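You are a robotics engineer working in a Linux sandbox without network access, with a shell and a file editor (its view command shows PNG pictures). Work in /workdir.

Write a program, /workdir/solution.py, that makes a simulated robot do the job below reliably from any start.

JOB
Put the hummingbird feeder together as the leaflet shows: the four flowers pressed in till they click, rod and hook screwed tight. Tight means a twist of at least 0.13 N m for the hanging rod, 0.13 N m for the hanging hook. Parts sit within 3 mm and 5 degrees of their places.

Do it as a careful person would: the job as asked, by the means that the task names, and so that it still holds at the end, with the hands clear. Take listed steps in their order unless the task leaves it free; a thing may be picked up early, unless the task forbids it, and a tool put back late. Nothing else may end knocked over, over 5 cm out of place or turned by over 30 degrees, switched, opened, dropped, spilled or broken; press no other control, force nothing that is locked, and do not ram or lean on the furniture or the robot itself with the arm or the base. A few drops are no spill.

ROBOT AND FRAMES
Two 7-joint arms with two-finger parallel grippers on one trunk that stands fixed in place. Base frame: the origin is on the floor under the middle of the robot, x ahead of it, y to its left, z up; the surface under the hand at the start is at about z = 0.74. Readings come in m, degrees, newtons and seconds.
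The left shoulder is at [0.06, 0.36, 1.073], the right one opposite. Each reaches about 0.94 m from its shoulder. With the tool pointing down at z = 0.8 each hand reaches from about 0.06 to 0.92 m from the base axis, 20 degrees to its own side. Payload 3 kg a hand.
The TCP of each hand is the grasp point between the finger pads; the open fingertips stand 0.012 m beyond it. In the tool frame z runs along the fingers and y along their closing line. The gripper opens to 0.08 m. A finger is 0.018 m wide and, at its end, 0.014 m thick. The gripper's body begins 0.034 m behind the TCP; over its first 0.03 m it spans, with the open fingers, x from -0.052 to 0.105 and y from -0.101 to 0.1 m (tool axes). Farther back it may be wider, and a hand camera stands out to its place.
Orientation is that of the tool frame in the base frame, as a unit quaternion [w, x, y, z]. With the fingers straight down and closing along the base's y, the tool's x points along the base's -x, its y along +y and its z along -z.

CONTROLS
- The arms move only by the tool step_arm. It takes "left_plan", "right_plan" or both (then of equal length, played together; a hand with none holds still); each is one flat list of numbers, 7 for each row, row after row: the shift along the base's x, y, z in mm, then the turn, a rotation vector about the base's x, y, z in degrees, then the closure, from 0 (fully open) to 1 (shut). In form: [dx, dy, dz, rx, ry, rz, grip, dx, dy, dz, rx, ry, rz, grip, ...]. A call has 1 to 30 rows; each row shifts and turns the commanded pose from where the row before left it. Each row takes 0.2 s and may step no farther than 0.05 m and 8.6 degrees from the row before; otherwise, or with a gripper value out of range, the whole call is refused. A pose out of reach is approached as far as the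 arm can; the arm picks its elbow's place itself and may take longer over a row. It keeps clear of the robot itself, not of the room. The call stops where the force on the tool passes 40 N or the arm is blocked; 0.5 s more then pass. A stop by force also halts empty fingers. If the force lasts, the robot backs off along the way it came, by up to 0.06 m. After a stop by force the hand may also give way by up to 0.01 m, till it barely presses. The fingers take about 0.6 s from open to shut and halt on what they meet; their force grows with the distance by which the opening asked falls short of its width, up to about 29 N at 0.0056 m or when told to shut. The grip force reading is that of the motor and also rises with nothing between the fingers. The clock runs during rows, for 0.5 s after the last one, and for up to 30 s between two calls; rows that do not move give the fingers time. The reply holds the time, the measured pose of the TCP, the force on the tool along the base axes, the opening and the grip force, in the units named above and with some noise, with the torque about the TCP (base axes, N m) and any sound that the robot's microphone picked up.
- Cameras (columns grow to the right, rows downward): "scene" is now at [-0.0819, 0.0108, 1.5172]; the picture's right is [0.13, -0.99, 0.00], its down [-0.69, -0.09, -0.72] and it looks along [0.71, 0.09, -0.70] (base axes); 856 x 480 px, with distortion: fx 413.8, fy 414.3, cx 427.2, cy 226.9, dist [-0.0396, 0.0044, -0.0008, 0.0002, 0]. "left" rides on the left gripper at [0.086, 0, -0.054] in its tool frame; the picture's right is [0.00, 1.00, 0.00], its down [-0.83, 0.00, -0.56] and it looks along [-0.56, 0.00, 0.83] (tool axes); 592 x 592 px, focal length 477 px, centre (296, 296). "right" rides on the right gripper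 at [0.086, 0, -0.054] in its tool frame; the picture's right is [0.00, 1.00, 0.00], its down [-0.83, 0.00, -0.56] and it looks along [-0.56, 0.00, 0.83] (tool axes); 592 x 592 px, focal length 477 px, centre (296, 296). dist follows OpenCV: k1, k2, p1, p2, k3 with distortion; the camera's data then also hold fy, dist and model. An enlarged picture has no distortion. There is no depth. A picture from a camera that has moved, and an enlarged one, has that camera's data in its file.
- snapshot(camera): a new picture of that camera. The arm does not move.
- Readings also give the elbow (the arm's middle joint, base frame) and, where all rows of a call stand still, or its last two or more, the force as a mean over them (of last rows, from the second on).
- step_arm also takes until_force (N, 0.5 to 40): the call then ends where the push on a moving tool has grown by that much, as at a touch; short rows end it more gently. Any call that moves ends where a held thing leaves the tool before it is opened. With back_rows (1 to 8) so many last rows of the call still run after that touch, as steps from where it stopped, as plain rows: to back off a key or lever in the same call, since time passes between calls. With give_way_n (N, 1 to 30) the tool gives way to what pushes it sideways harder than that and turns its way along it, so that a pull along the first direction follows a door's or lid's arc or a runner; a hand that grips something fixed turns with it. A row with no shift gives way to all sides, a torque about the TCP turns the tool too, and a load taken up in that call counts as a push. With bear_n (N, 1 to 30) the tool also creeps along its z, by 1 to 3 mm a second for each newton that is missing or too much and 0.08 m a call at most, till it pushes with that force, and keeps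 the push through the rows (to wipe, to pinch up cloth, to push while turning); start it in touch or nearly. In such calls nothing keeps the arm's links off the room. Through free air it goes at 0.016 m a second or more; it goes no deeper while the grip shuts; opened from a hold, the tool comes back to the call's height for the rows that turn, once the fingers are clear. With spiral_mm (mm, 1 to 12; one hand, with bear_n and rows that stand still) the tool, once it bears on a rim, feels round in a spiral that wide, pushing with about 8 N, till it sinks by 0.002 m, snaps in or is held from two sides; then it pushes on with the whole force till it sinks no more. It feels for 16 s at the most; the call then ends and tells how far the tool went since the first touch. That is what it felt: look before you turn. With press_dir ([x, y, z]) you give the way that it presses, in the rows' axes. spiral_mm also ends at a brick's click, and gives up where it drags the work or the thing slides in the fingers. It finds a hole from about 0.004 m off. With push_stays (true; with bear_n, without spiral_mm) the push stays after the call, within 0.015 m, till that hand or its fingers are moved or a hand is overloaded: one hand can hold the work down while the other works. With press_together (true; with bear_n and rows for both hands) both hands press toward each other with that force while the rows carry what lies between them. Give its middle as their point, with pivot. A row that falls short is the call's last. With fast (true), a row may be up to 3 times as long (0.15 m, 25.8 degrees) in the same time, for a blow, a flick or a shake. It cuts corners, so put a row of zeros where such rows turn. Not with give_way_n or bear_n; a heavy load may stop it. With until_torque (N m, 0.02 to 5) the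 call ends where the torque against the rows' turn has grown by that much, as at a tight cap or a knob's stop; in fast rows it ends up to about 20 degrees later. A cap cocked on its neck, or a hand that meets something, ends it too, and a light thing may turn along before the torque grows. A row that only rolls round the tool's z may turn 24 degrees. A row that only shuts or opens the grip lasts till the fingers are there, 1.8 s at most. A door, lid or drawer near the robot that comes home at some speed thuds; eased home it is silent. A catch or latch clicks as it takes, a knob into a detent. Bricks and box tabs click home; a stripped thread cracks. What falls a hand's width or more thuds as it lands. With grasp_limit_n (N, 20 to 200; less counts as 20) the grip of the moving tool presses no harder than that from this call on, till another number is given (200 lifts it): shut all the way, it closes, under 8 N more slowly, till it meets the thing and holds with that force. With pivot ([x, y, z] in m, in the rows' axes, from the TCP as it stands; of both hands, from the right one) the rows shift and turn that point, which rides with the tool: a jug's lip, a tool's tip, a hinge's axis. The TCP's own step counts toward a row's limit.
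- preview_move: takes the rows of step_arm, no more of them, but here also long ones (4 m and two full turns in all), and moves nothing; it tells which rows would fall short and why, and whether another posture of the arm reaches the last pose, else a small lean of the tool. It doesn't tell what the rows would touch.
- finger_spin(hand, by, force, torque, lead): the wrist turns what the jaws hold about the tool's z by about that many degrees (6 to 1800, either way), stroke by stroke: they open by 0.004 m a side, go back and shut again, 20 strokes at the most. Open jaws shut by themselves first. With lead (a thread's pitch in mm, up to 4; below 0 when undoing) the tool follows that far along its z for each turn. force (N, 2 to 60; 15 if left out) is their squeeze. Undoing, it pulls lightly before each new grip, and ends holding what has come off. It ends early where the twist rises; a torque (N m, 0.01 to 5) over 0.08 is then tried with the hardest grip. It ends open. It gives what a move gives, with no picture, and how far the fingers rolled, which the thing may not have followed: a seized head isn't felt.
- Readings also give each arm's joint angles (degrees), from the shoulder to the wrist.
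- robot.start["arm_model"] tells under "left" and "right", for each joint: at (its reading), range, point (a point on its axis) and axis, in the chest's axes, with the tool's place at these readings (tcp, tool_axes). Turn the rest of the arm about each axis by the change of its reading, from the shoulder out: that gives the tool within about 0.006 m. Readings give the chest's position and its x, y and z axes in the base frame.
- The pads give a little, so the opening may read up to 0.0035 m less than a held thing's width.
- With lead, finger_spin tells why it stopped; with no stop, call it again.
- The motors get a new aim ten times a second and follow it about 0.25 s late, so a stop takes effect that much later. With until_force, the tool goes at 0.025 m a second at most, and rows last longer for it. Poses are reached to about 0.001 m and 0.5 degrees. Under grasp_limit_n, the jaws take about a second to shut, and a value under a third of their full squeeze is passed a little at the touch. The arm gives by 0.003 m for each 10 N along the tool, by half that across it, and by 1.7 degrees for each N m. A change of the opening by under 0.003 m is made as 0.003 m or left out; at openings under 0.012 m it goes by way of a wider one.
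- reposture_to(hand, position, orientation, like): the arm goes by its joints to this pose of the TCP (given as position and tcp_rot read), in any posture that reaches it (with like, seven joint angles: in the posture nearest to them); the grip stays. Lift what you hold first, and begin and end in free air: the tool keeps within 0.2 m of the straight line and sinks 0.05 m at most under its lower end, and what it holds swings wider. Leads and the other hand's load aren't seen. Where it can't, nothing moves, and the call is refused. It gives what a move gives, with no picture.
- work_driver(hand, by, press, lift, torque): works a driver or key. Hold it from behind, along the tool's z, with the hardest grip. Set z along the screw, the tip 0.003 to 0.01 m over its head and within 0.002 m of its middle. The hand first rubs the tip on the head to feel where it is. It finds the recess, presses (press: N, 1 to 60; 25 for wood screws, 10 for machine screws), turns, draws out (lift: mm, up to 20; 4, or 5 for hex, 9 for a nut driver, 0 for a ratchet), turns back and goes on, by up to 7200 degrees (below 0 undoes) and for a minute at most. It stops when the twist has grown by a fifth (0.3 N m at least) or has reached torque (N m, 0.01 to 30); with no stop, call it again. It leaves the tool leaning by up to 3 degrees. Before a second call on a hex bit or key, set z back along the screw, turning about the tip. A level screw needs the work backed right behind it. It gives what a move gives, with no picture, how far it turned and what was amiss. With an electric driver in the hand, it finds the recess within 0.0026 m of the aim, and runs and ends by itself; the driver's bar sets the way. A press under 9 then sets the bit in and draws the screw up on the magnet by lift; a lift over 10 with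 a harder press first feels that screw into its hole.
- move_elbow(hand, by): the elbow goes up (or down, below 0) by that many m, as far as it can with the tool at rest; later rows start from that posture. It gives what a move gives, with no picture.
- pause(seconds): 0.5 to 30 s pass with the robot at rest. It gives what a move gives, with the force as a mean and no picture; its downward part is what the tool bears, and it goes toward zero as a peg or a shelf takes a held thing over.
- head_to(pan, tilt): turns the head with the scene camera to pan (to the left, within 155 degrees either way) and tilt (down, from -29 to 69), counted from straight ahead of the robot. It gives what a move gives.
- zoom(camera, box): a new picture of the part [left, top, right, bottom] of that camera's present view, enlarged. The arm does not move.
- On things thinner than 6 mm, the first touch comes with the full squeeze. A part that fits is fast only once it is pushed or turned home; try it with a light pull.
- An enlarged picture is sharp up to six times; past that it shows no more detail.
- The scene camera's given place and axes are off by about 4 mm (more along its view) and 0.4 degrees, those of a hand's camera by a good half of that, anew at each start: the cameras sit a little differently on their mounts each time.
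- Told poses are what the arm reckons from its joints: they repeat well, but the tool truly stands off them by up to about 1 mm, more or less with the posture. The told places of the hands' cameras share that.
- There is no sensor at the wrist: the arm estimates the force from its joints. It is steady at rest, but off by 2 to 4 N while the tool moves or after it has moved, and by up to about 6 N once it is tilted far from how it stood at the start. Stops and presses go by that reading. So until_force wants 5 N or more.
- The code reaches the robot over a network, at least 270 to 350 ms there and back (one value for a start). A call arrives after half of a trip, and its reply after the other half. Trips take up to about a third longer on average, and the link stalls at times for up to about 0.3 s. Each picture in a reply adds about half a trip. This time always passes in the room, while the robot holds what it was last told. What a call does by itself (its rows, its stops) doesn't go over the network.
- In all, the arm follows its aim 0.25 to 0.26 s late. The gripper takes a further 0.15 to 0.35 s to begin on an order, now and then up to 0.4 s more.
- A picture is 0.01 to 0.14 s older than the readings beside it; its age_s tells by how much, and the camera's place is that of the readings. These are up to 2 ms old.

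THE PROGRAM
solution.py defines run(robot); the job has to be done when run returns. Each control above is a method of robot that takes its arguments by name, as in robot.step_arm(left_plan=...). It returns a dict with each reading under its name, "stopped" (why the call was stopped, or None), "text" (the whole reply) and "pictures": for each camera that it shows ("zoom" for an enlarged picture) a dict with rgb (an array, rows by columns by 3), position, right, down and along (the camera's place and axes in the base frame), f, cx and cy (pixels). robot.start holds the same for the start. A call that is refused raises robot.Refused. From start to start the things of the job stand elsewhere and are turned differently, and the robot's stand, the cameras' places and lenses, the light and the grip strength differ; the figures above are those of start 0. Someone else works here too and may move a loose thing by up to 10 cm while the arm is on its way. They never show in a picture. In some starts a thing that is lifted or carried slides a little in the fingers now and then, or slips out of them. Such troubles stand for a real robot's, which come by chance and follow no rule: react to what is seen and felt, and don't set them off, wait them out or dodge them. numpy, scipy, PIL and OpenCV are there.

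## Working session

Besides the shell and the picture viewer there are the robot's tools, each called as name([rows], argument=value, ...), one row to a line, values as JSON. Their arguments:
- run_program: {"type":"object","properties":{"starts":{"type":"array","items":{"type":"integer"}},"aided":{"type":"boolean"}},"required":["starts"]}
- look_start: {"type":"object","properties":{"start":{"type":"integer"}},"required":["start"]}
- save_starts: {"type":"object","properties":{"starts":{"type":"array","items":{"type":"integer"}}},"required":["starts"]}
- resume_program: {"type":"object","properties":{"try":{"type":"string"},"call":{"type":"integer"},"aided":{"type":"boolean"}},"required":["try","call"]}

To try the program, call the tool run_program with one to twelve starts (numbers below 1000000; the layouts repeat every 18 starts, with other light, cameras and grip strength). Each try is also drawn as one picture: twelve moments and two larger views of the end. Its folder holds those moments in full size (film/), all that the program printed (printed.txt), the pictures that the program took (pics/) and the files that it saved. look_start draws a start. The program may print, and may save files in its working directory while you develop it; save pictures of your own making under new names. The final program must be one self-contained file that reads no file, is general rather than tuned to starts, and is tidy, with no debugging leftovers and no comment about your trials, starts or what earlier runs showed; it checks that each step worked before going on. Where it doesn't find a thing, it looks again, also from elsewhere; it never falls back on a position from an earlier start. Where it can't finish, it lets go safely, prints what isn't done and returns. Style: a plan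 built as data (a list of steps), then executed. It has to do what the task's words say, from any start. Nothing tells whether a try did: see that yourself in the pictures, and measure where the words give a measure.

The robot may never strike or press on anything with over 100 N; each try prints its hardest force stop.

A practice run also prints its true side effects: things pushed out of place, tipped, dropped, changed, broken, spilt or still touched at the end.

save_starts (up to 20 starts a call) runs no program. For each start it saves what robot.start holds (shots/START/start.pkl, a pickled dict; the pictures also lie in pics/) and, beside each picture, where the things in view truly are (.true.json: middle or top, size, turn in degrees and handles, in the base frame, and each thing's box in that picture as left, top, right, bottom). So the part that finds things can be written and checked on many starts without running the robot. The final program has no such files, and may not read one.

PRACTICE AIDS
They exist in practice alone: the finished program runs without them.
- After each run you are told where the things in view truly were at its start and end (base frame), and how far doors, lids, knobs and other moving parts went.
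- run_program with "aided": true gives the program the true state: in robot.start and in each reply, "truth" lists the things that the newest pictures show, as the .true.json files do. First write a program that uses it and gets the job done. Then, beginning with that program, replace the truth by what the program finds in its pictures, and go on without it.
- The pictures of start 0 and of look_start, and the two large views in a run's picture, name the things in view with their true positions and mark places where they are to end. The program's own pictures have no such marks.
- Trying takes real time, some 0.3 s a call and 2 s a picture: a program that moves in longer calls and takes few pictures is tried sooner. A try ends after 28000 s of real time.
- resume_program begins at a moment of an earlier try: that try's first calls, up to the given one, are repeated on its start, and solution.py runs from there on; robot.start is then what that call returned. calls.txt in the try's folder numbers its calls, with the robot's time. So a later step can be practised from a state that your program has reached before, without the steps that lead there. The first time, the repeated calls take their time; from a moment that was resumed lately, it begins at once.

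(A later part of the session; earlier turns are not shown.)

```bash
cd /workdir/dev; cat p3_*.py
```

```text
# ---------------------------------------------------------------- pictures and model fitting

TABLE_HUE = np.array([1.37, 1, 0.75])


class View:
    """A picture, the pose of its camera (right, down, along) and what screens things from it."""

    def __init__(self, picture, camera, screens=(), balance=1.):
        self.camera, self.screens = camera, list(screens)
        self.rgb, self.f = picture["rgb"] * np.float32(balance), picture["f"]
        self.centre = np.array([picture["cx"], picture["cy"]]) - 0.5
        self.size = np.array(self.rgb.shape[1::-1])
        self.features, self.nearest, self.cell = {}, None, 1

    @property
    def eye(self):
        return place(self.camera)

    def moved(self, shift):
        view = copy.copy(self)
        view.camera = shifted(self.camera, shift)
        return view

    def depth(self, points):
        return (points - self.eye) @ axis(self.camera)

    def project(self, points):
        local = (points - self.eye) @ axes(self.camera)
        return self.centre + self.f * local[..., :2] / np.maximum(local[..., 2:], 0.01)

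    def inside(self, uv, margin=2):
        return np.all((uv >= margin) & (uv <= self.size - 1 - margin), -1)

    def among(self, things, colour, point):
        """This view with other things in it: they screen what lies behind them, and blur outlines of their own colour."""
        view = copy.copy(self)
        view.cell = max(2., 2.5 * MM * self.f / max(self.depth(point), 0.03))
        view.nearest = np.full((2, *np.int32(self.size // view.cell + 1)), 9., np.float32)
        for thing in things:
            points = thing.cloud
            uv = self.project(points)
            keep = self.inside(uv, 0)
            cells, depth = tuple(np.int32(uv[keep] // view.cell).T), self.depth(points[keep])
            np.minimum.at(view.nearest[0], cells, depth)
            np.minimum.at(view.nearest[1], cells, depth * (thing.shape.colour != colour))
        return view

    def hidden(self, points, outline=True, behind=9 * MM):
        """Which points lie outside the picture, behind another thing, or behind a box of a gripper."""
        uv = self.project(points)
        hidden = ~self.inside(uv, 3)
        if self.nearest is not None:
            cells = np.int32(np.clip(uv, 0, self.size - 1) // self.cell)
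            hidden |= self.nearest[int(outline), cells[:, 0], cells[:, 1]] < self.depth(points) - behind
        for frame, half in self.screens:
            hidden |= blocked(self.eye, points, frame, half)
        return hidden

    def feature(self, name):
        """A picture in which the named colour is high; about 1 on a part and 0 on the table."""
        if name not in self.features:
            r, g, b = cv2.split(cv2.GaussianBlur(self.rgb, (0, 0), 1.5 if name == "wood" else 0.8))
            if name == "yellow":
                value = (np.minimum(r, g) - b) / np.sqrt(g + b + 30) / 2.5 - 0.8
            elif name == "red":
                value = (r - 2 * g + b) / np.sqrt(r + g + 30) / 5 - 0.25
            elif name == "wood":
                value = np.minimum(np.log((g + 6) ** 2 / (r + 6) / (b + 6)) / 0.15 + 0.3, 1.3)
            elif name == "pale":
                value = np.log((b + 10) / (r + 10)) / 0.4 + np.log(b + 10) / 1.5 - 1.6
            elif name == "pad":
                value = np.log(b + 10) - 1.7 * np.log(r + 10)
            elif name == "dull":
                value = -np.log(np.maximum(r - g, 0) + 15)
            else:
                value = -np.log(r + g + b + 15)
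            self.features[name] = value
        return self.features[name]

    def sample(self, picture, uv):
        uv = uv.astype(np.float32)
        return cv2.remap(picture, uv[..., 0], uv[..., 1], cv2.INTER_LINEAR, borderMode=cv2.BORDER_REPLICATE)

    def mask(self, colour, grown):
        """Where the picture has that colour, grown by so many pixels."""
        return cv2.dilate(np.uint8(self.feature(colour) > 0.33), disc(grown))


def disc(radius):
    return cv2.getStructuringElement(cv2.MORPH_ELLIPSE, (2 * int(round(radius)) + 1,) * 2)


def blocked(eye, points, frame, half):
    """Which lines of sight pass through a box."""
    start, way = carry(inverse(frame), eye), (points - eye) @ axes(frame)
    way[np.abs(way) < 1e-9] = 1e-9
    a, b = (-half - start) / way, (half - start) / way
    enter, leave = np.minimum(a, b).max(1), np.maximum(a, b).min(1)
    return (enter < leave) & (enter > 0) & (enter < 1)


def silhouette(shape, T, view):
    """The mask that a shape covers, and the hull of each piece (corners in space, corners in the picture)."""
    mask, hulls = np.zeros(view.size[::-1], np.uint8), []
    for piece in shape.pieces:
        points = carry(T, piece)
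        uv = np.clip(view.project(points), -9000, 9000)
        order = cv2.convexHull(uv.astype(np.float32), returnPoints=False)[:, 0]
        cv2.fillConvexPoly(mask, np.round(uv[order] * 16).astype(np.int32), 1, cv2.LINE_8, 4)
        hulls.append((points[order], uv[order]))
    return mask, hulls


def along_loop(points, uv, spacing):
    """Evenly spaced points of a closed convex line, with their outward normals in the picture."""
    steps = np.roll(uv, -1, 0) - uv
    lengths = norm(steps) + 1e-9
    ends = np.cumsum(lengths)
    at = np.arange(spacing / 2, ends[-1], max(spacing, ends[-1] / 600))
    i = np.searchsorted(ends, at)
    share = ((at - ends[i]) / lengths[i] + 1)[:, None]
    normals = unit(steps[i][:, ::-1] * [1, -1])
    normals *= np.sign(np.sum(normals * (uv[i] - uv.mean(0))))
    return points[i] + share * (np.roll(points, -1, 0) - points)[i], normals


def edges(shape, T, view):
    """The visible edges of a shape as (points, normals, feature)."""
    groups = []
    if shape.pieces:
        mask, hulls = silhouette(shape, T, view)
        spacing = np.clip(np.sqrt(mask.sum()) / 40, 2, 7)
        points, normals = map(np.vstack, zip(*(along_loop(*hull, spacing) for hull in hulls)))
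        beyond = np.clip(np.round(view.project(points) + 2 * normals).astype(int), 0, view.size - 1)
        free = mask[beyond[:, 1], beyond[:, 0]] == 0
        groups.append((points[free], normals[free], shape.colour))
    for points, outward, facing, feature in shape.marks:
        points = carry(T, points)
        if facing is None or unit(view.eye - points[0]) @ axes(T) @ facing > 0.3:
            uv = view.project(points)
            normals = unit(np.gradient(uv, axis=0)[:, ::-1] * [1, -1])
            out = view.project(points + outward @ axes(T).T * MM) - uv
            groups.append((points, normals * np.sign(np.sum(normals * out, 1, keepdims=True)), feature))
    for points, normals, feature in groups:
        keep = ~view.hidden(points, feature == shape.colour)
        if keep.any():
            yield points[keep], normals[keep], feature


def find_edges(view, feature, uv, normals, reach):
    """How far along each normal the feature drops (pixels), and how clearly."""
    step = max(0.7, reach / 10)
    at = np.arange(-14, 15) * step
    values = view.sample(view.feature(feature), uv[:, None] + at[:, None] * normals[:, None])
    if feature in ("yellow", "red"):
        values = np.tanh(1.5 * (values - 0.4)) / 1.5
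    kernel = np.array([.25, .4, .35, 0, -.35, -.4, -.25])
    drop = np.lib.stride_tricks.sliding_window_view(values, 7, axis=1) @ kernel
    at = at[3:-3]
    best = np.argmax((drop * np.exp(-0.5 * (at / (9 * step)) ** 2))[:, 1:-1], 1) + 1
    rows = np.arange(len(uv))
    a, b, c = drop[rows, best - 1], drop[rows, best], drop[rows, best + 1]
    fraction = np.clip((a - c) / (2 * np.minimum(a - 2 * b + c, -1e-6)), -1, 1)
    return at[best] + fraction * step, np.clip((b - 0.06) / 0.2, 0, 1)


def match(shape, T, view, reach):
    """Edge points of the shape, the direction in space that each one measures, its miss (m), its clearness."""
    found = []
    for points, normals, feature in edges(shape, T, view):
        uv, scale = view.project(points), view.depth(points) / view.f
        offset, clear = find_edges(view, feature, uv, normals, reach / scale.mean())
        slope = np.sum(normals * (uv - view.centre), 1) / view.f
        found.append((points, np.c_[normals, -slope] @ axes(view.camera).T, offset * scale, clear))
    return [np.concatenate(column) for column in zip(*found)]


Fit = namedtuple("Fit", "pose score support views")
FREE = (10, 10, 10, 30, 30, 30)
STANDING = (10, 10, 0.1, 0.1, 0.1, 30)
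FINE = (4, 3, 2, 1.5, 1, 0.7, 0.7)
COARSE = (10, 7, 5, 3, 2, 1.5, 1.5)


def fit_together(shapes, starts, view_sets, doubts, reaches=FINE, slack=1.):
    """Refines the poses of shapes on their edges in the same views. A doubt (mm, degrees) ties each to its start.

    Each camera may be off by `slack` (mm); the views come back with that taken out.
    The score is the share of the visible outline that lies on a clear edge; the support is hits less misses.
    """
    poses, own = list(starts), 6 * len(shapes)
    offsets = np.zeros((len(view_sets[0]), 3))
    spread = np.r_[np.ravel(np.multiply(doubts, [MM] * 3 + [np.radians(1)] * 3)),
                   np.repeat(np.broadcast_to(slack, len(offsets)), 3) * MM]
    for reach in np.array(reaches) * MM:
        middles = [carry(T, shape.middle) for shape, T in zip(shapes, poses)]
        back = [np.r_[carry(start, shape.middle) - middle, np.radians(difference(T, start)[1])]
                for shape, start, T, middle in zip(shapes, starts, poses, middles)]
        H, g, hits = np.diag(spread ** -2), np.r_[np.ravel(back), -offsets.ravel()] / spread ** 2, [[] for _ in shapes]
        for k, i in np.ndindex(len(shapes), len(offsets)):
            view = view_sets[k][i].moved(offsets[i])
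            found = match(shapes[k], poses[k], view, reach)
            if not found or len(found[0]) < 20:
                continue
            points, way, miss, clear = found
            pixel = view.depth(middles[k]) / view.f
            weight = clear / (1 + (miss / max(0.35 * reach, pixel)) ** 2) ** 2
            weight *= 40 / max(len(miss), 80) / max(0.15 * MM, 0.15 * reach, pixel) ** 2
            J = np.zeros((len(way), len(g)))
            J[:, 6 * k:6 * k + 6] = np.c_[way, np.cross(points - middles[k], way)]
            J[:, own + 3 * i:own + 3 * i + 3] = -way
            H += J.T @ (J * weight[:, None])
            g += J.T @ (miss * weight)
            hits[k].extend(clear * (np.abs(miss) < max(0.5 * MM, 1.3 * pixel)))
        step = np.linalg.solve(H, g)
        poses = [shifted(turned(T, Rot.from_rotvec(by[3:]).as_matrix(), middle), by[:3])
                 for T, middle, by in zip(poses, middles, step[:own].reshape(-1, 6))]
        offsets = offsets + step[own:].reshape(-1, 3)
    return [Fit(T, sum(hit) / max(len(hit), 1), 2 * sum(hit) - len(hit) if hit else -np.inf,
                [view.moved(by) for view, by in zip(views, offsets)]) for T, hit, views in zip(poses, hits, view_sets)]


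def fit(shape, start, views, doubt=FREE, **options):
    return fit_together([shape], [start], [views], [doubt], **options)[0]


def best_fit(shape, starts, views, *how, **options):
    return max((fit(shape, start, views, *how, **options) for start in starts), key=lambda found: found.support)


# ---------------------------------------------------------------- finding parts whose place is not known

def grid(*spans):
    return np.stack(np.meshgrid(*spans, indexing="ij"), -1)


def flat_guesses(shape, views, centre, floor):
    """Poses of a big part that stands at a known height, from where its outline parts its colour from the rest."""
    step, plate = 3 * MM, shape.pieces[0]
    level = floor + plate[np.argmax(norm(plate[:, :2]) + 0.01 * plate[:, 2]), 2]
    spots = grid(np.arange(0.38, 1.05, step), centre[1] + np.arange(-0.42, 0.42, step), [level])[:, :, 0]
    picture = np.zeros(spots.shape[:2], np.float32)
    for view in views:
        values = view.sample(view.feature(shape.colour), view.project(spots))
        seen = ~view.hidden(spots.reshape(-1, 3)).reshape(values.shape)
        picture += seen * np.clip(values - np.median(values[seen]), 0, 1)
    best = (-np.inf, None, None)
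    for yaw in np.arange(0, 180 if shape is BOARD else 1, 3):
        outline = cv2.convexHull(np.int32(np.round((plate @ turn(UP, yaw).T)[:, 1::-1] / step) + 55))
        mask = cv2.fillConvexPoly(np.zeros((111, 111), np.float32), outline, 1)
        inner, outer = mask - cv2.erode(mask, disc(6)), cv2.dilate(mask, disc(4)) - mask
        response = cv2.filter2D(picture, -1, inner / inner.sum() - outer / outer.sum(), borderType=cv2.BORDER_CONSTANT)
        if response.max() > best[0]:
            best = response.max(), spots.reshape(-1, 3)[np.argmax(response)], yaw
    spins = {BOARD: (0, 180), COVER: range(0, 90, 10)}.get(shape, (0,))
    return [pose([*best[1][:2], floor], turn(UP, best[2] + spin)) for spin in spins]


def lumps(colour, views, centre, known):
    """Point sets in space that have the colour in all views and belong to no known thing; tall or big ones first."""
    spots = grid(np.arange(0.44, 0.97, 4 * MM), centre[1] + np.arange(-0.36, 0.36, 4 * MM), np.arange(TABLE + 2 * MM, 0.89, 4 * MM))
    full = np.ones(spots.shape[:3], bool)
    for view in views:
        mask = view.mask(colour, 2)
        for thing in known:
            if thing.shape.colour == colour:
                mask &= 1 - cv2.dilate(silhouette(thing.shape, thing.pose, view)[0], disc(5))
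        uv = np.int32(np.clip(view.project(spots[full]) + 0.5, 0, view.size - 1))
        full[full] = (mask[uv[:, 1], uv[:, 0]] > 0) & view.inside(uv)
    labels = ndimage.label(full, np.ones((3, 3, 3)))[0]
    found = [spots[box][labels[box] == i + 1] for i, box in enumerate(ndimage.find_objects(labels))]
    found = [p for p in found if len(p) > 40 and p[:, 2].min() < TABLE + 0.07 and np.ptp(p, axis=0).max() < 0.19]
    return sorted(found, key=lambda p: (np.ptp(p[:, 2]) < 0.1, p[:, 2].min() > TABLE + 0.02, -len(p)))


def orientations(shape):
    """Orientations that cover all the ways in which a shape may lie."""
    count = 1200 if shape is ROD else 400
    z = np.linspace(1, -1, count)
    ways = turn(UP, np.arange(count) * 137.508) @ turn(Y, np.degrees(np.arccos(z)))
    return (ways[:, None] @ turn(UP, np.arange(0, max(shape.repeat, 1), 30))).reshape(-1, 3, 3)


def loose_guesses(shape, views, point, play=0.0225, count=8):
    """The poses near a point in which the shape covers most of its colour and least else, and by how much."""
    cell, turns = 2.5 * MM, orientations(shape)
    half, slide = int(shape.radius / cell) + 1, int(play / cell)
    side, span = 2 * half + 1, np.arange(-half - slide, half + slide + 1) * cell
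    points = thinned(shape.cloud - shape.middle, 2.2 * MM).astype(np.float32) / cell
    merit, frames, shifts = np.zeros(len(turns)), [], []
    for view in views:
        frame = (swing(axis(view.camera), point - view.eye) @ axes(view.camera))[:, :2]
        spots = point + grid(span, span) @ frame.T
        scale = view.f / view.depth(point)
        mask = cv2.blur(np.float32(view.mask(shape.colour, 1.1 * MM * scale)), (max(1, int(cell * scale)),) * 2)
        evidence = 1.7 * view.sample(mask, view.project(spots)) - 0.7
        evidence[view.hidden(spots.reshape(-1, 3), behind=0.03).reshape(evidence.shape)] = 0
        windows = np.lib.stride_tricks.sliding_window_view(evidence, (side, side)).reshape(-1, side * side)
        cells = np.int32(points @ np.float32(np.swapaxes(turns, 1, 2) @ frame) + half + 0.5)
        covered = np.zeros((len(turns), side * side), np.float32)
        np.put_along_axis(covered, cells[..., 0] * side + cells[..., 1], 1, 1)
        merits = covered @ windows.T
        merit += merits.max(1)
        frames.append(frame.T)
        shifts.append((np.c_[np.divmod(merits.argmax(1), 2 * slide + 1)] - slide) * cell)
    frames, shifts = np.vstack(frames), np.hstack(shifts)
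    offsets = shifts @ np.linalg.pinv(frames).T
    merit *= np.exp(-(norm(offsets @ frames.T - shifts) / (15 * MM)) ** 2)
    picked = []
    for i in np.argsort(-merit)[:300]:
        if len(picked) < count and all(angle(turns[i][:, 2], turns[j][:, 2]) > 15 or shape.repeat
                                       and angle(turns[i][:, 0], turns[j][:, 0]) > 20 for j in picked):
            picked.append(i)
    return merit.max(), [pose(point + offsets[i] - turns[i] @ shape.middle, turns[i]) for i in picked]


def recognise(shapes, views, point):
    """The thing of one of these shapes that lies near the point, or None."""
    guesses = {shape: loose_guesses(shape, views, point) for shape in shapes}
    for shape in sorted(guesses, key=lambda s: -guesses[s][0]):
        rough = [fit(shape, T, views, reaches=(5, 4, 3, 2, 1.5, 1)) for T in guesses[shape][1]]
        starts = [found.pose for found in sorted(rough, key=lambda found: -found.support)[:2]]
        if shape is FLOWER:
            starts += [starts[0] @ pose(R=turn(UP, 30)), starts[0] @ pose(UP * 25.6 * MM, turn(X, 180))]
        if shape is MOAT:
            starts += [starts[0] @ pose(UP * 22 * MM, turn(X, 180))]
        found = best_fit(shape, starts, views)
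        if found.score > 0.55:
            return Thing(shape, found.pose)


def near_edge(picture):
    """The x of the table's near edge: where its lit top begins in the scene camera's picture."""
    xs = np.arange(0.36, 0.6, 2 * MM)
    spots = grid(xs, np.linspace(-0.15, 0.35, 60), [TABLE])[:, :, 0]
    local = (spots - picture["position"]) @ np.transpose([picture[way] for way in ("right", "down", "along")])
    uv = np.float32(picture["f"] * local[..., :2] / local[..., 2:] + [picture["cx"], picture["cy"]])
    red = np.log(cv2.remap(np.float32(picture["rgb"][..., 0]), uv[..., 0], uv[..., 1], cv2.INTER_LINEAR) + 10)
    return xs[np.argmax(np.median(red[3:] - red[:-3], 1)) + 2]


class Thing:
    def __init__(self, shape, T):
        self.shape, self.pose = shape, T

    @property
    def cloud(self):
        return carry(self.pose, self.shape.cloud)

    @property
    def middle(self):
        return carry(self.pose, self.shape.middle)
```

```bash
cd /workdir/dev; cat p4_*.py p5_*.py
```

```text
# ---------------------------------------------------------------- arms

class Arm:
    """Kinematics of one arm, for whole batches of postures (degrees)."""
    EASY = np.array([0., 15., 0., 110., 0., 65., -45.])

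    def __init__(self, model, chest):
        self.at = np.array(model["at"], float)
        self.low, self.high = np.array(model["range"], float).T
        self.points = np.array(model["point"], float) + chest
        self.ways = unit(np.array(model["axis"], float))
        self.tool = pose(model["tcp"] + chest, Rot.from_matrix(np.transpose(model["tool_axes"])).as_matrix())

    def forward(self, q):
        """The tool's poses, and a point and the axis of every joint."""
        angles = np.radians(np.atleast_2d(q) - self.at)
        n = len(angles)
        R, t = np.tile(np.eye(3), (n, 1, 1)), np.zeros((n, 3))
        points, ways = np.zeros((n, 7, 3)), np.zeros((n, 7, 3))
        for j in range(7):
            points[:, j], ways[:, j] = R @ self.points[j] + t, R @ self.ways[j]
            k, a = skew(self.ways[j]), angles[:, j, None, None]
            R = R @ (np.eye(3) + np.sin(a) * k + (1 - np.cos(a)) * (k @ k))
            t = points[:, j] - R @ self.points[j]
        return pose(t, R) @ self.tool, points, ways

    def solve(self, goals, seed, rounds=45):
        """Postures near the seeds that reach the goals, and their room to the joint limits (degrees; below 0: none)."""
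        goals = np.reshape(goals, (-1, 4, 4))
        q = np.array(np.broadcast_to(seed, (len(goals), 7)), float)
        weight = np.array([1, 1, 1, .3, .3, .3])
        for rest in range(rounds, -1, -1):
            tool, points, ways = self.forward(q)
            shift, spin = difference(tool, goals)
            error = np.hstack([shift, np.radians(spin)]) * weight
            J = np.swapaxes(np.concatenate([np.cross(ways, place(tool)[:, None] - points), ways], 2) * weight, 1, 2)
            Jt = np.swapaxes(J, 1, 2)
            back = Jt @ np.linalg.inv(J @ Jt + 2e-4 * np.eye(6))
            step = np.degrees(back @ error[..., None])[..., 0]
            if rest > 8:
                wish = (self.EASY - q) * [.02, 0, .08, 0, .05, 0, 0] + 0.5 * (np.clip(q, self.low + 25, self.high - 25) - q)
                step += wish - (back @ (J @ wish[..., None]))[..., 0]
            step *= np.minimum(1, 15 / (np.abs(step).max(1, keepdims=True) + 1e-9))
            q = np.clip(q + step, self.low + 1, self.high - 1)
        room = np.minimum(np.minimum(q - self.low, self.high - q).min(1), np.minimum(q[:, 3] - 25, q[:, 5] - 8))
        return q, np.where(norm(error) < 1.5 * MM, room, -1.)

    def postures(self, goals):
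        """An elbow-up posture for every goal, and its room."""
        goals = np.reshape(goals, (-1, 4, 4))
        best, room = np.tile(self.EASY, (len(goals), 1)), np.full(len(goals), -1.)
        for roll in (-45., -150., 60.):
            todo = np.flatnonzero(room < 20)
            if len(todo):
                q, new = self.solve(goals[todo], np.r_[self.EASY[:6], roll])
                better = new > room[todo]
                best[todo[better]], room[todo[better]] = q[better], new[better]
        return best, room

    def balls(self, q):
        """For every posture, balls (centre, radius) that cover upper arm, elbow, forearm and wrist."""
        _, p, way = self.forward(q)
        forearm = way[:, 4] * np.sign(np.sum(way[:, 4] * (p[:, 3] - p[:, 5]), 1, keepdims=True))
        parts = [*((p[:, 0] + share * (p[:, 2] - p[:, 0]), .07) for share in (.4, .7, 1)),
                 *((p[:, 5] + forearm * length, .075) for length in (.08, .15, .22, .29, .36)),
                 *((p[:, 3] + way[:, 3] * side, .065) for side in (-.06, .06)),
                 *((p[:, 5] + way[:, 5] * side, .058) for side in (-.07, 0, .07))]
        return np.stack([balls(centres, radius) for centres, radius in parts], 1)


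def balls(centres, radius):
    return np.c_[centres, np.full(len(centres), radius)]


def box(x, y, z):
    """Centre and half size of a box given by its spans in mm."""
    spans = np.array([x, y, z], float) * MM
    return spans.mean(1), np.abs(spans[:, 1] - spans[:, 0]) / 2


def box_around(points):
    return box(*np.c_[points.min(0), points.max(0)] / MM)


def gripper_boxes(opening, shut=None):
    """The gripper in its tool frame: pads, shanks, body, camera, wrist; with `shut`, all that it sweeps in closing so far."""
    inner, outer = np.array([opening if shut is None else shut, opening]) / MM / 2
    return [*(box((-9, 9), (s * inner, s * (outer + 14)), (-6, 12)) for s in (-1, 1)),
            *(box((-11, 11), (s * (inner + 7), s * (outer + 26)), (-34, -6)) for s in (-1, 1)),
            box((-23, 23), (-103, 103), (-60, -34)), box((-33, 33), (-105, 105), (-110, -55)),
            box((-53, -25), (-19, 19), (-86, -45)), box((70, 110), (-17, 17), (-84, -44)),
            box((25, 80), (-8, 8), (-105, -68)), box((-48, 48), (-48, 48), (-250, -100)),
            box((-48, 48), (-95, 95), (-160, -105))]


def box_points(boxes, spacing=1.):
    """Points on the faces of boxes; at the widest spacing, their corners."""
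    found = []
    for centre, half in boxes:
        shares = grid(*(np.linspace(-1, 1, int(2 * h / spacing) + 2) for h in half)).reshape(-1, 3)
        found.append(centre + half * shares[np.abs(shares).max(1) == 1])
    return np.vstack(found)


def box_gaps(poses, boxes, obstacles):
    """For every pose of a tool, the least distance from its boxes to any of the balls."""
    gaps = np.ones(len(poses))
    radii = np.float32(obstacles[:, 3])
    for first in range(0, len(poses) if len(obstacles) else 0, 40):
        batch = slice(first, first + 40)
        local = np.ascontiguousarray(np.moveaxis(carry(inverse(poses[batch]), obstacles[:, :3]), -1, 0), np.float32)
        nearest = np.inf
        for centre, half in boxes:
            squares = sum(np.maximum(np.abs(along - float(c)) - float(h), 0) ** 2 for along, c, h in zip(local, centre, half))
            nearest = np.minimum(nearest, squares)
        gaps[batch] = (np.sqrt(nearest) - radii).min(1)
    return gaps


def ball_gaps(sets, obstacles):
    """For every set of balls, its least distance to the obstacles."""
    return np.array([(cdist(own[:, :3], obstacles[:, :3]) - own[:, 3:] - obstacles[:, 3]).min() for own in sets])


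# ---------------------------------------------------------------- hands

CAMERA = pose([0.086, 0, -0.054], turn(Y, -34.15) @ turn(UP, 90))
FOCAL, PIXELS = 476.7, 592
WIDE = 0.08
STILL = (np.zeros(3), np.zeros(3))


def tool(azimuth, tilt=0.):
    """The tool pointing down with its camera toward an azimuth, then tilted so that the camera rises."""
    return turn(UP, np.add(azimuth, 180)) @ turn(Y, tilt) @ DOWN


def backed(T, by):
    return shifted(T, -axis(T) * by)


class Link:
    """The robot, its latest readings and what it has heard."""

    def __init__(self, robot):
        self.robot, self.state, self.heard = robot, dict(robot.start), ""

    def call(self, control, **arguments):
        try:
            reply = getattr(self.robot, control)(**arguments)
        except self.robot.Refused as refusal:
            raise Refusal(f"{control} was refused: {refusal}") from refusal
        self.state.update(reply)
        self.heard += "".join(line for line in reply["text"].splitlines() if "heard" in line)
        return reply


class Hand:
    """One arm with its gripper, its camera and the thing that it holds."""

    def __init__(self, link, name):
        self.link, self.name, self.side = link, name, 1 if name == "left" else -1
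        self.arm = Arm(link.state["arm_model"][name], np.array(link.state["chest position"]))
        self.mount, self.calibrated, self.balance = CAMERA, False, None
        self.closure = 1 - min(self.opening, WIDE) / WIDE
        self.load = self.hold = self.seat = None

    def read(self, what):
        return np.array(self.link.state[f"{self.name}_{what}"], float)

    @property
    def pose(self):
        w, *xyz = self.read("tcp_rot")
        return pose(self.read("position"), Rot.from_quat([*xyz, w]).as_matrix())

    @property
    def joints(self):
        return self.read("joint angles")

    @property
    def opening(self):
        return float(self.read("opening"))

    @property
    def azimuth(self):
        return heading(axes(self.pose) @ X)

    def boxes(self):
        """The gripper and its load, in the tool frame."""
        load = [box_around(carry(self.seat, self.load.shape.corners))] if self.load else []
        return gripper_boxes(self.opening) + load

    def shell(self, T=None):
        """The gripper and its load as an obstacle, where they are or in another pose."""
        return balls(carry(self.pose if T is None else T, box_points(self.boxes(), 0.014)), 2 * MM)

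    def links(self):
        return self.arm.balls(self.joints)[0]

    def screens(self):
        return [(self.pose @ pose(centre), half + 0.5 * MM) for centre, half in gripper_boxes(self.opening)]

    def follow(self, reply):
        """Keeps the load's pose up to date, and notices its loss."""
        if self.load:
            if self.opening < self.hold.least or "left the tool" in str(reply["stopped"]):
                lost, self.load = self.load, None
                raise Trouble(f"the {lost.shape.name} slipped out of the {self.name} hand")
            self.load.pose = self.pose @ self.seat
        return reply

    def rows(self, rows, **options):
        """Plays rows of (shift in m, turn in degrees) with the grip as it is."""
        for first in range(0, len(rows), 30):
            plan = [float(v) for shift, spin in rows[first:first + 30] for v in (*(shift / MM), *spin, self.closure)]
            reply = self.follow(self.link.call("step_arm", **{f"{self.name}_plan": plan}, **options))
            if reply["stopped"]:
                break
        return reply

    def step(self, shift, spin=(0, 0, 0), pace=0.025, **options):
        """A straight move; `pace` is the longest row."""
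        count = int(max(1, np.ceil(norm(shift) / pace), np.ceil(norm(spin) / 7)))
        return self.rows([(np.divide(shift, count), np.divide(spin, count))] * count + [STILL] * 2, **options)

    def move(self, T, **options):
        return self.step(*difference(self.pose, T), **options)

    def settle(self, T):
        """Moves to a pose in free air and trims what is left."""
        for _ in range(2):
            shift, spin = difference(self.pose, T)
            if (norm(shift) > 0.3 * MM or norm(spin) > 0.5) and self.step(shift, spin)["stopped"]:
                raise Trouble(f"the {self.name} hand met something on its way")

    def roll(self, degrees, about=None, **options):
        """Turns about the vertical (below 0: clockwise from above), through the TCP or through a point."""
        count = int(np.ceil(abs(degrees) / (23 if about is None else 8))) or 1
        arm = 0 * X if about is None else place(self.pose) - about
        shifts = np.diff(turn(UP, np.linspace(0, degrees, count + 1)) @ arm, axis=0)
        way = UP if about is not None else -axis(self.pose)
        return self.rows([(shift, way * degrees / count) for shift in shifts] + [STILL], **options)

    def repose(self, T, q):
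        x, y, z, w = Rot.from_matrix(axes(T)).as_quat()
        reply = self.follow(self.link.call("reposture_to", hand=self.name, position=place(T).tolist(),
                                           orientation=[float(v) for v in (w, x, y, z)], like=[float(v) for v in q]))
        if reply["stopped"]:
            raise Trouble(f"the {self.name} arm was stopped: {reply['stopped']}")

    def jaws(self, opening):
        self.load = None
        closure = float(np.clip(1 - opening / WIDE, 0, 1))
        if closure != self.closure:
            self.closure = closure
            self.rows([STILL])

    def take(self, thing, hold):
        """Shuts the jaws on a thing, which they bring to their middle."""
        self.jaws(0)
        if not hold.least < self.opening < hold.width + 3 * MM:
            raise Trouble(f"the {self.name} hand shut to {self.opening / MM:.1f} mm on the {thing.shape.name}")
        seat = inverse(self.pose) @ thing.pose
        self.load, self.hold = thing, hold
        self.seat = shifted(seat, -Y * carry(seat, UP * hold.level)[1])

    def look(self, centre=None, radius=None):
        """A picture; with a centre, enlarged to show that much around it."""
        camera = self.pose @ self.mount
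        if centre is None:
            picture = self.link.call("snapshot", camera=self.name)["pictures"][self.name]
        else:
            local = carry(inverse(camera), centre)
            half = np.clip(FOCAL * radius * norm(local) / local[2] ** 2, 50, PIXELS / 2)
            middle = np.clip(PIXELS / 2 + FOCAL * local[:2] / local[2], half, PIXELS - half)
            corners = [int(round(v)) for v in (*(middle - half), *(middle + half))]
            picture = self.link.call("zoom", camera=self.name, box=corners)["pictures"]["zoom"]
        return View(picture, camera, self.screens()[:4], 1 if self.balance is None else self.balance)

    def calibrate(self):
        """Finds how the camera sits on the gripper from the edges of the finger pads."""
        view, pads = self.look(), pads_shape(self.opening)
        view.screens = []
        starts = [shifted(self.pose, axes(view.camera) @ way * 4 * MM) for way in (0 * X, X, -X, Y, -Y)]
        best = max((fit(pads, T, [view], (5, 5, 5, .15, .15, .2)) for T in starts), key=lambda found: found.score)
        if best.score > 0.6:
            self.mount, self.calibrated = inverse(best.pose) @ view.camera, True

    def balance_colours(self):
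        """Takes the camera's colour cast from a picture that the table fills."""
        picture = cv2.blur(self.look().rgb[:400], (5, 5)) + 1
        self.balance = TABLE_HUE / np.median((picture / picture[..., 1:2]).reshape(-1, 3), 0)

    def twist(self):
        """The torque about the vertical, as a mean of many readings."""
        return np.mean([self.link.call("pause", seconds=0.5)[f"{self.name}_wrist_torque"][2] for _ in range(12)])
```

```bash
cd /workdir/dev; cat p6_*.py p7_*.py
```

```text
# ---------------------------------------------------------------- the table and what is on it

PARTS = (DISH, COVER, FLOWER, FLOWER, FLOWER, FLOWER, ROD, MOAT, HOOK)
SURE = 0.45
BACK = grid(np.arange(0.89, 1.06, 0.005), np.arange(-0.5, 0.7, 0.005), [TABLE])[:, :, 0]


class Scene:
    """The board, the loose parts, and the parts that have become the feeder."""

    def __init__(self, edge):
        self.board, self.loose, self.feeder, self.unseen = None, [], [], []
        self.near, self.bare = edge, np.zeros(BACK.shape[:2], bool)

    @property
    def things(self):
        return [thing for thing in (self.board, *self.loose, *self.feeder) if thing]

    def besides(self, *things):
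        return [thing for thing in self.things if thing not in things]

    def mounted(self, shape):
        return [thing for thing in self.feeder if thing.shape is shape]

    def missing(self, held=()):
        shapes = [BOARD, *PARTS]
        for thing in (*self.things, *held):
            shapes.remove(thing.shape)
        return shapes

    def add(self, thing):
        if thing.shape is BOARD:
            self.board = thing
        else:
            self.loose.append(thing)

    def note_bare(self, views):
        """Notes where the table behind the parts shows bare; elsewhere something may stand on it."""
        for view in views:
            colour = view.sample(cv2.blur(view.rgb, (5, 5)), view.project(BACK)) + 4
            table = norm(np.log(colour / colour[..., 1:2] / TABLE_HUE)) < 0.24
            spots = BACK.reshape(-1, 3)
            seen = ~view.hidden(spots)
            parts = view.among(self.things, None, BACK.mean((0, 1))).hidden(spots, behind=0) & seen
            self.bare |= ndimage.median_filter((seen & table.ravel() | parts).reshape(table.shape), 5)

    def shift_feeder(self, part, T):
        """Slides and turns the whole feeder on the table so that one of its parts gets to a pose."""
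        change = upright(pose([*place(T)[:2], place(part.pose)[2]], axes(T))) @ inverse(part.pose)
        for thing in self.feeder:
            thing.pose = change @ thing.pose

    def obstacles(self, focus=None, but=None):
        """The things as balls: coarse ones, and fine ones round a point."""
        found = [balls(np.array([[0, 0, -9.]]), 0)]
        for thing in self.besides(but) + self.unseen:
            coarse = carry(thing.pose, thing.shape.sparse)
            if focus is not None:
                fine = thing.cloud
                found.append(balls(fine[norm(fine - focus) < 0.06], 0))
                coarse = coarse[np.abs(norm(coarse - focus) - 0.18) < 0.125]
            found.append(balls(coarse, 2 * MM))
        found = np.vstack(found)
        return found[np.abs(found[:, 2] - TABLE) > 2 * MM]

    def room(self, poses, boxes):
        """How far a tool stays above the table, and short of whatever stands behind the parts."""
        x, y, z = np.moveaxis(carry(poses, box_points(boxes, 0.08)), -1, 0)
        free = ndimage.minimum_filter(np.cumprod(self.bare, 0).sum(0), 9)
        far = np.interp(y, BACK[0, :, 1], BACK[0, 0, 0] + 0.005 * free)
        return np.minimum(z - TABLE, far + 0.3 * (z - TABLE) - x).min(-1)

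    def free_spots(self, radius, ys, but=None):
        """Spots on the near part of the table, and how far a round thing would stand from all others there."""
        spots = grid(np.arange(self.near + 0.1, 0.7, 0.01), ys, [TABLE]).reshape(-1, 3)
        gaps = [cdist(spots[:, :2], carry(thing.pose, thing.shape.sparse)[:, :2]).min(1) + 0.035 * (thing.shape is COVER)
                for thing in self.besides(but)]
        return spots, np.min(gaps, 0) - radius

    def find_big(self, shape, views, centre, floor=TABLE):
        found = best_fit(shape, flat_guesses(shape, views, centre, floor), views, STANDING, reaches=COARSE, slack=1.5)
        return found.pose if found.score > (0.38 if shape is BOARD else 0.55) else None

    def feeder_spin(self, views, most):
        """By how much the cover has turned, at the most by so many degrees, from where its flowers show."""
        cover = self.mounted(COVER)[0]
        spins = np.arange(-most, most, 0.5)
        rings = np.vstack([circle(radius, 13.5, n=18) for radius in (4, 10, 13, 19, 21)]) * MM
        signs = np.repeat([1, 1, 1, -1.5, -1.5], 18)
        flowers = self.mounted(FLOWER)
        points = np.vstack([place(flower.pose) - place(cover.pose) + rings for flower in flowers])
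        spots = place(cover.pose) + points @ np.swapaxes(turn(UP, spins), 1, 2)
        merit = sum(np.clip(view.sample(view.feature("yellow"), view.project(spots)), 0, 0.6) for view in views)
        return spins[np.argmax(merit @ np.tile(signs, len(flowers)))]


# ---------------------------------------------------------------- choosing grips, postures and paths

class Hold:
    """Grips on one section of a part, as poses of the TCP in the part's frame, and what they are good for.

    From a grip the part can be mounted, or passed to the other hand, or only be shifted to a better spot.
    """

    def __init__(self, use, width, play, grips, costs, level):
        self.use, self.grips, self.costs, self.level = use, grips, costs, level * MM
        self.width, self.opening, self.least = width * MM, (width + play) * MM, max(width - 4.5, 1.5) * MM
        self.boxes = gripper_boxes(self.opening, self.width)


def across(use, width, play, level, tilts, below=False, spins=range(0, 360, 15), backs=(0, 2, 4)):
    """The jaws close across the part's axis; the fingers reach to `level` on it, from above or from below (mm)."""
    tilt, spin, back = grid(tilts, spins, backs).reshape(-1, 3).T
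    R, side = turn(Y, tilt) @ DOWN, np.where(tilt < 0, -1, 1)
    corner = np.outer(side * np.interp(np.abs(tilt), [0, 20, 45, 70, 90], [9, 4.5, 0.5, -4, -8]), X)
    offset = np.einsum("nij,nj->ni", R, np.c_[-9 * side, 0 * side, 12 + back])
    grips = pose(UP * level * MM, turn(UP, spin) @ turn(X, 180 * below)) @ pose((corner - offset) * MM, R)
    return Hold(use, width, play, grips, 0.25 * back + (use == "mount") * (tilt / 55) ** 2, level)


def lengthwise(use, length, play, short, spins):
    """The jaws close along the part's axis on its lowest `length`; the fingertips stay `short` of the axis (mm)."""
    spin, roll, back = grid(spins, (90, 270), (0, 1)).reshape(-1, 3).T
    grips = pose(UP * length / 2 * MM, turn(UP, spin) @ turn(Y, 90) @ turn(UP, roll))
    return Hold(use, length, play, grips @ pose(np.outer(short + 12 + back, UP) * MM, DOWN), back, length / 2)


HOLDS = {
    DISH: [across("mount", 13.5, 16, 35.5, range(-30, 31, 10), backs=[0])],
    COVER: [across("mount", 29, 16, 15.5, range(-20, 21, 10), backs=[0])],
    FLOWER: [across("mount", 16, 8, 14.5, range(-30, 51, 10)),
             across("pass", 8.8, 8, 7.1, range(-60, 91, 10), below=True, backs=(0, 2)),
             across("shift", 16, 8, 14.5, (-90, -75, -60, -45, 60, 75, 90))],
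    ROD: [across("mount", 20.7, 10, 85, [0], backs=[0]), across("pass", 5.4, 11, 38, (-90, -80, -70, -60)),
          across("shift", 20.7, 10, 80, (-30, -20, -10, 10, 20, 30, 40), backs=[0]),
          across("shift", 20.7, 10, 76, (-90, 90))],
    MOAT: [across("mount", 49.5, 10, 7, range(-30, 41, 10)), across("pass", 49.5, 10, 18, range(-40, 91, 10), below=True)],
    HOOK: [across("mount", 4, 12, 41.5, [0], spins=(0, 180), backs=[0]),
           across("pass", 21.8, 7, 0, (-90, -80, -70, -60), spins=range(0, 360, 10), backs=(0, 2, 4, 5)),
           across("pass", 21.8, 7, 14, (60, 70, 80), below=True, spins=range(0, 360, 10)),
           across("shift", 4, 12, 41.5, (-30, -15, 15, 30), spins=(0, 180), backs=[0]),
           lengthwise("shift", 17.5, 7, 3.5, (82, 90, 98, 262, 270, 278))],
}
DETOURS = {"mount": 0, "pass": 3, "shift": 9}
APPROACH = 0.05
Option = namedtuple("Option", "cost index pose posture")
Pickup = namedtuple("Pickup", "cost hand thing hold grip use posture")
Meeting = namedtuple("Meeting", "cost giver taker hold grip")


def tightness(gaps, ample=6 * MM):
    """What it costs to pass that close to something."""
    return np.where(gaps > ample / 8, 6 * np.maximum(1 - gaps / ample, 0) ** 2, np.inf)


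def raised(T, height):
    return shifted(T, np.multiply.outer(np.maximum(height - place(T)[..., 2], 0), UP))


def spun(poses, step=15):
    """The poses, each turned in steps about the vertical through it."""
    poses = np.reshape(poses, (-1, 1, 4, 4))
    return pose(place(poses), turn(UP, np.arange(0, 360, step)) @ axes(poses)).reshape(-1, 4, 4)


class Planner:
    """Picks the cheapest of many candidate poses; moves nothing."""

    def __init__(self, scene, hands):
        self.scene, self.hands = scene, hands

    def other(self, hand):
        return self.hands[hand is self.hands[0]]

    def clearance(self, poses, costs, boxes, obstacles, ample=6 * MM):
        """The costs of the poses, with their nearness to the table and to the obstacles added."""
        costs = costs + tightness(self.scene.room(poses, boxes) * 1.5, ample)
        possible = np.isfinite(costs)
        costs[possible] += tightness(box_gaps(poses[possible], boxes, obstacles), ample)
        return costs

    def options(self, hand, poses, costs, links=None, shell=None, count=120):
        """The poses that the arm reaches, clear of another arm's links and shell; the cheapest first."""
        stretch = norm(place(backed(poses, 0.207)) - hand.arm.points[0])
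        order = np.argsort(costs + np.maximum(stretch - 0.7, 0) * 20 + (stretch > 0.81) * 1e3)[:count]
        order = order[np.isfinite(costs[order])]
        if not len(order):
            return []
        q, room = hand.arm.postures(poses[order])
        total = costs[order] + np.where(room > 3, 25 / (np.abs(room) + 3), np.inf)
        if links is not None:
            gaps = ball_gaps(hand.arm.balls(q), np.vstack([links, shell]))
            total += tightness(np.minimum(gaps, box_gaps(poses[order], hand.boxes(), links)) - 0.02, 0.05)
        return [Option(total[i], order[i], poses[order[i]], q[i]) for i in np.argsort(total) if np.isfinite(total[i])]

    def pickups(self, thing):
        """The best few ways for either hand to take a loose thing."""
        obstacles, own, found = self.scene.obstacles(thing.middle, but=thing), balls(thinned(thing.cloud, 3 * MM), 0), []
        for hold in HOLDS[thing.shape]:
            poses = thing.pose @ hold.grips
            slant = angle(axis(poses), -UP)
            costs = self.clearance(poses, np.where(slant < 78, hold.costs + (slant / 70) ** 2, np.inf), hold.boxes, obstacles)
            for moved, boxes, others in ((shifted(poses, UP * 0.02), hold.boxes, obstacles), (poses, hold.boxes[2:], own)):
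                costs[np.isinf(self.clearance(moved, costs, boxes, others))] = np.inf
            for hand in self.hands:
                found += [Pickup(best.cost + DETOURS[hold.use], hand, thing, hold, hold.grips[best.index], hold.use, best.posture)
                          for best in self.options(hand, poses, costs)[:12:4]]
        return found

    def pickup(self, things, seats):
        """The cheapest way to take one of the things; a grip from which it can't go on serves to shift it."""
        best = None
        for way in sorted((way for thing in things for way in self.pickups(thing)), key=lambda way: way.cost):
            if best and way.cost > best.cost - 1:
                break
            onward = (self.delivery(way.hand, way.hold, inverse(way.grip), seats) if way.use == "mount" else
                      self.meeting(way.hand, way.thing.shape, way.hold, inverse(way.grip)) if way.use == "pass" else None)
            way = (way._replace(cost=way.cost + onward.cost) if onward else
                   way._replace(cost=way.cost + 2 + DETOURS["shift"] - DETOURS[way.use], use="shift"))
            best = min(best or way, way, key=lambda way: way.cost)
        return best

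    def delivery(self, hand, hold, seat, seats):
        """The best pose of the tool for setting its load onto one of the seats; its camera looks toward the other hand."""
        poses = spun(seats) @ inverse(seat)
        costs = self.clearance(poses, 0.4 * (1 - hand.side * axes(poses)[:, 1, 0]), hold.boxes,
                               self.scene.obstacles(place(seats).mean(0)))
        return next(iter(self.options(hand, poses, costs)), None)

    def meeting(self, giver, shape, given, seat):
        """Poses in which the other hand can take the giver's load by its final hold."""
        taker, hold = self.other(giver), HOLDS[shape][0]
        fingers = balls(carry(inverse(seat), box_points(given.boxes, 5 * MM)), 0)
        grips = hold.grips[hold.costs < 0.01]
        beside = tightness(box_gaps(grips, hold.boxes, fingers) - 3 * MM, 8 * MM)
        if np.isinf(beside).all():
            return None
        azimuth, slant, spin, y, z = grid(taker.side * np.array([50, 90, 130]), (10, 40, 70, 100), range(0, 360, 30),
                                          (-0.15, -0.03), (0.9, 0.97, 1.04)).reshape(-1, 5).T
        parts = pose(np.c_[0 * y + self.scene.near + 0.18, y, z], turn(UP, azimuth) @ turn(Y, slant) @ turn(UP, spin))
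        obstacles, poses = self.scene.obstacles()[::3], parts @ inverse(seat)
        costs = (z - 0.9) * 6 + (angle(axis(poses), -giver.side * Y - UP) / 60) ** 2 + (slant / 110) ** 2
        costs[np.argsort(costs)[400:]] = np.inf
        costs = self.clearance(poses, costs, given.boxes, obstacles, 0.06)
        found = []
        for offer in self.options(giver, poses, costs)[:24:2]:
            takes = parts[offer.index] @ grips
            shell = balls(carry(offer.pose, box_points(given.boxes, 0.03)), 0)
            costs = self.clearance(takes, beside, hold.boxes, obstacles, 0.06)
            for take in self.options(taker, takes, costs, giver.arm.balls(offer.posture)[0], shell)[:1]:
                found.append(Meeting(offer.cost + take.cost, offer, take, hold, grips[take.index]))
        return min(found, key=lambda meeting: meeting.cost, default=None)

    def lookout(self, worker, points):
        """A pose from which the other hand's camera sees the points past the worker, across the worker's own view."""
        watcher, focus = self.other(worker), points.mean(0)
        azimuth, elevation, distance = grid(range(0, 360, 15), (18, 26, 36), (0.27, 0.34)).reshape(-1, 3).T
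        R = tool(azimuth, elevation - 44)
        eyes = focus + turn(UP, azimuth) @ turn(Y, -elevation) @ X * distance[:, None]
        poses = np.concatenate([[watcher.pose], pose(eyes - R @ place(CAMERA), R)])
        costs = self.clearance(poses, 0, gripper_boxes(WIDE), np.vstack([self.scene.obstacles()[::2], worker.shell()]), 0.07)
        screens, own = worker.screens()[4:], place(worker.pose @ CAMERA) - focus
        for i in np.flatnonzero(np.isfinite(costs)):
            camera = poses[i] @ CAMERA
            way = place(camera) - focus
            hidden = np.any([blocked(place(camera), points, *screen) for screen in screens], 0)
            costs[i] += (12 * hidden.mean() + ((angle(way, own) - 95) / 35) ** 2 + (angle(axis(camera), -way) / 22) ** 4
                         + 5 * norm(way) + ((angle(way, UP) - 62) / 15) ** 2 + 0.7 * (i > 0))
        return next(iter(self.options(watcher, poses, costs, worker.links(), worker.shell())), None)

    def leaning(self, worker):
        """A pose in which the other hand's shut fingers bear on the cover between two flowers while the worker turns."""
        helper, cover = self.other(worker), self.scene.mounted(COVER)[0]
        gap, aside, tilt = grid((45, 135, 225, 315), range(-60, 61, 10), (-36, -40, -44)).reshape(-1, 3).T
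        gap = gap + heading(axes(cover.pose) @ X)
        R = tool(gap + aside, tilt)
        poses = pose(place(cover.pose) + turn(UP, gap) @ [0.047, 0, 0.0125] - R @ [0.009, 0, 0.012], R)
        shell = np.vstack([worker.shell(worker.pose @ pose(R=turn(UP, spin))) for spin in (0, 20, 40)])
        boxes = gripper_boxes(0)
        costs = self.clearance(shifted(poses, UP * 5 * MM), (aside / 60) ** 2, boxes, self.scene.obstacles(place(cover.pose)))
        costs += tightness(box_gaps(poses, boxes, shell), 0.04)
        return next(iter(self.options(helper, poses, costs, worker.links(), shell[::3])), None)

    def route(self, hand, goal, posture):
        """Poses and postures by which the arm gets to the goal: straight up, across by its joints, straight down."""
        other, boxes = self.other(hand), hand.boxes()
        things, arm = self.scene.obstacles(but=hand.load), np.vstack([other.links(), other.shell()[::2]])
        for height in (0, 0.86, 0.92, 0.98, 1.05):
            ends = raised(np.array([hand.pose, goal]), height)
            q, room = hand.arm.solve(ends, [hand.joints, posture], rounds=8)
            if room[1] < 0:
                continue
            path = np.vstack([np.linspace(hand.joints, q[0], 5), np.linspace(*q, 35), np.linspace(q[1], posture, 5)])
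            poses = hand.arm.forward(path)[0]
            way = np.r_[0, np.cumsum(norm(np.diff(carry(poses, box_points(boxes)), axis=0)).max(1))]
            gaps = np.minimum(box_gaps(poses, boxes, things), self.scene.room(poses, boxes))
            need = np.minimum(np.minimum(gaps[0] + 0.1 * way, gaps[-1] + 0.1 * (way[-1] - way)), 0.035) - 2 * MM
            apart = np.minimum(box_gaps(poses, boxes, arm), ball_gaps(hand.arm.balls(path), arm))
            if np.all(gaps >= need) and apart.min() > min(apart[0] - 2 * MM, 0.02):
                return ends, q
```

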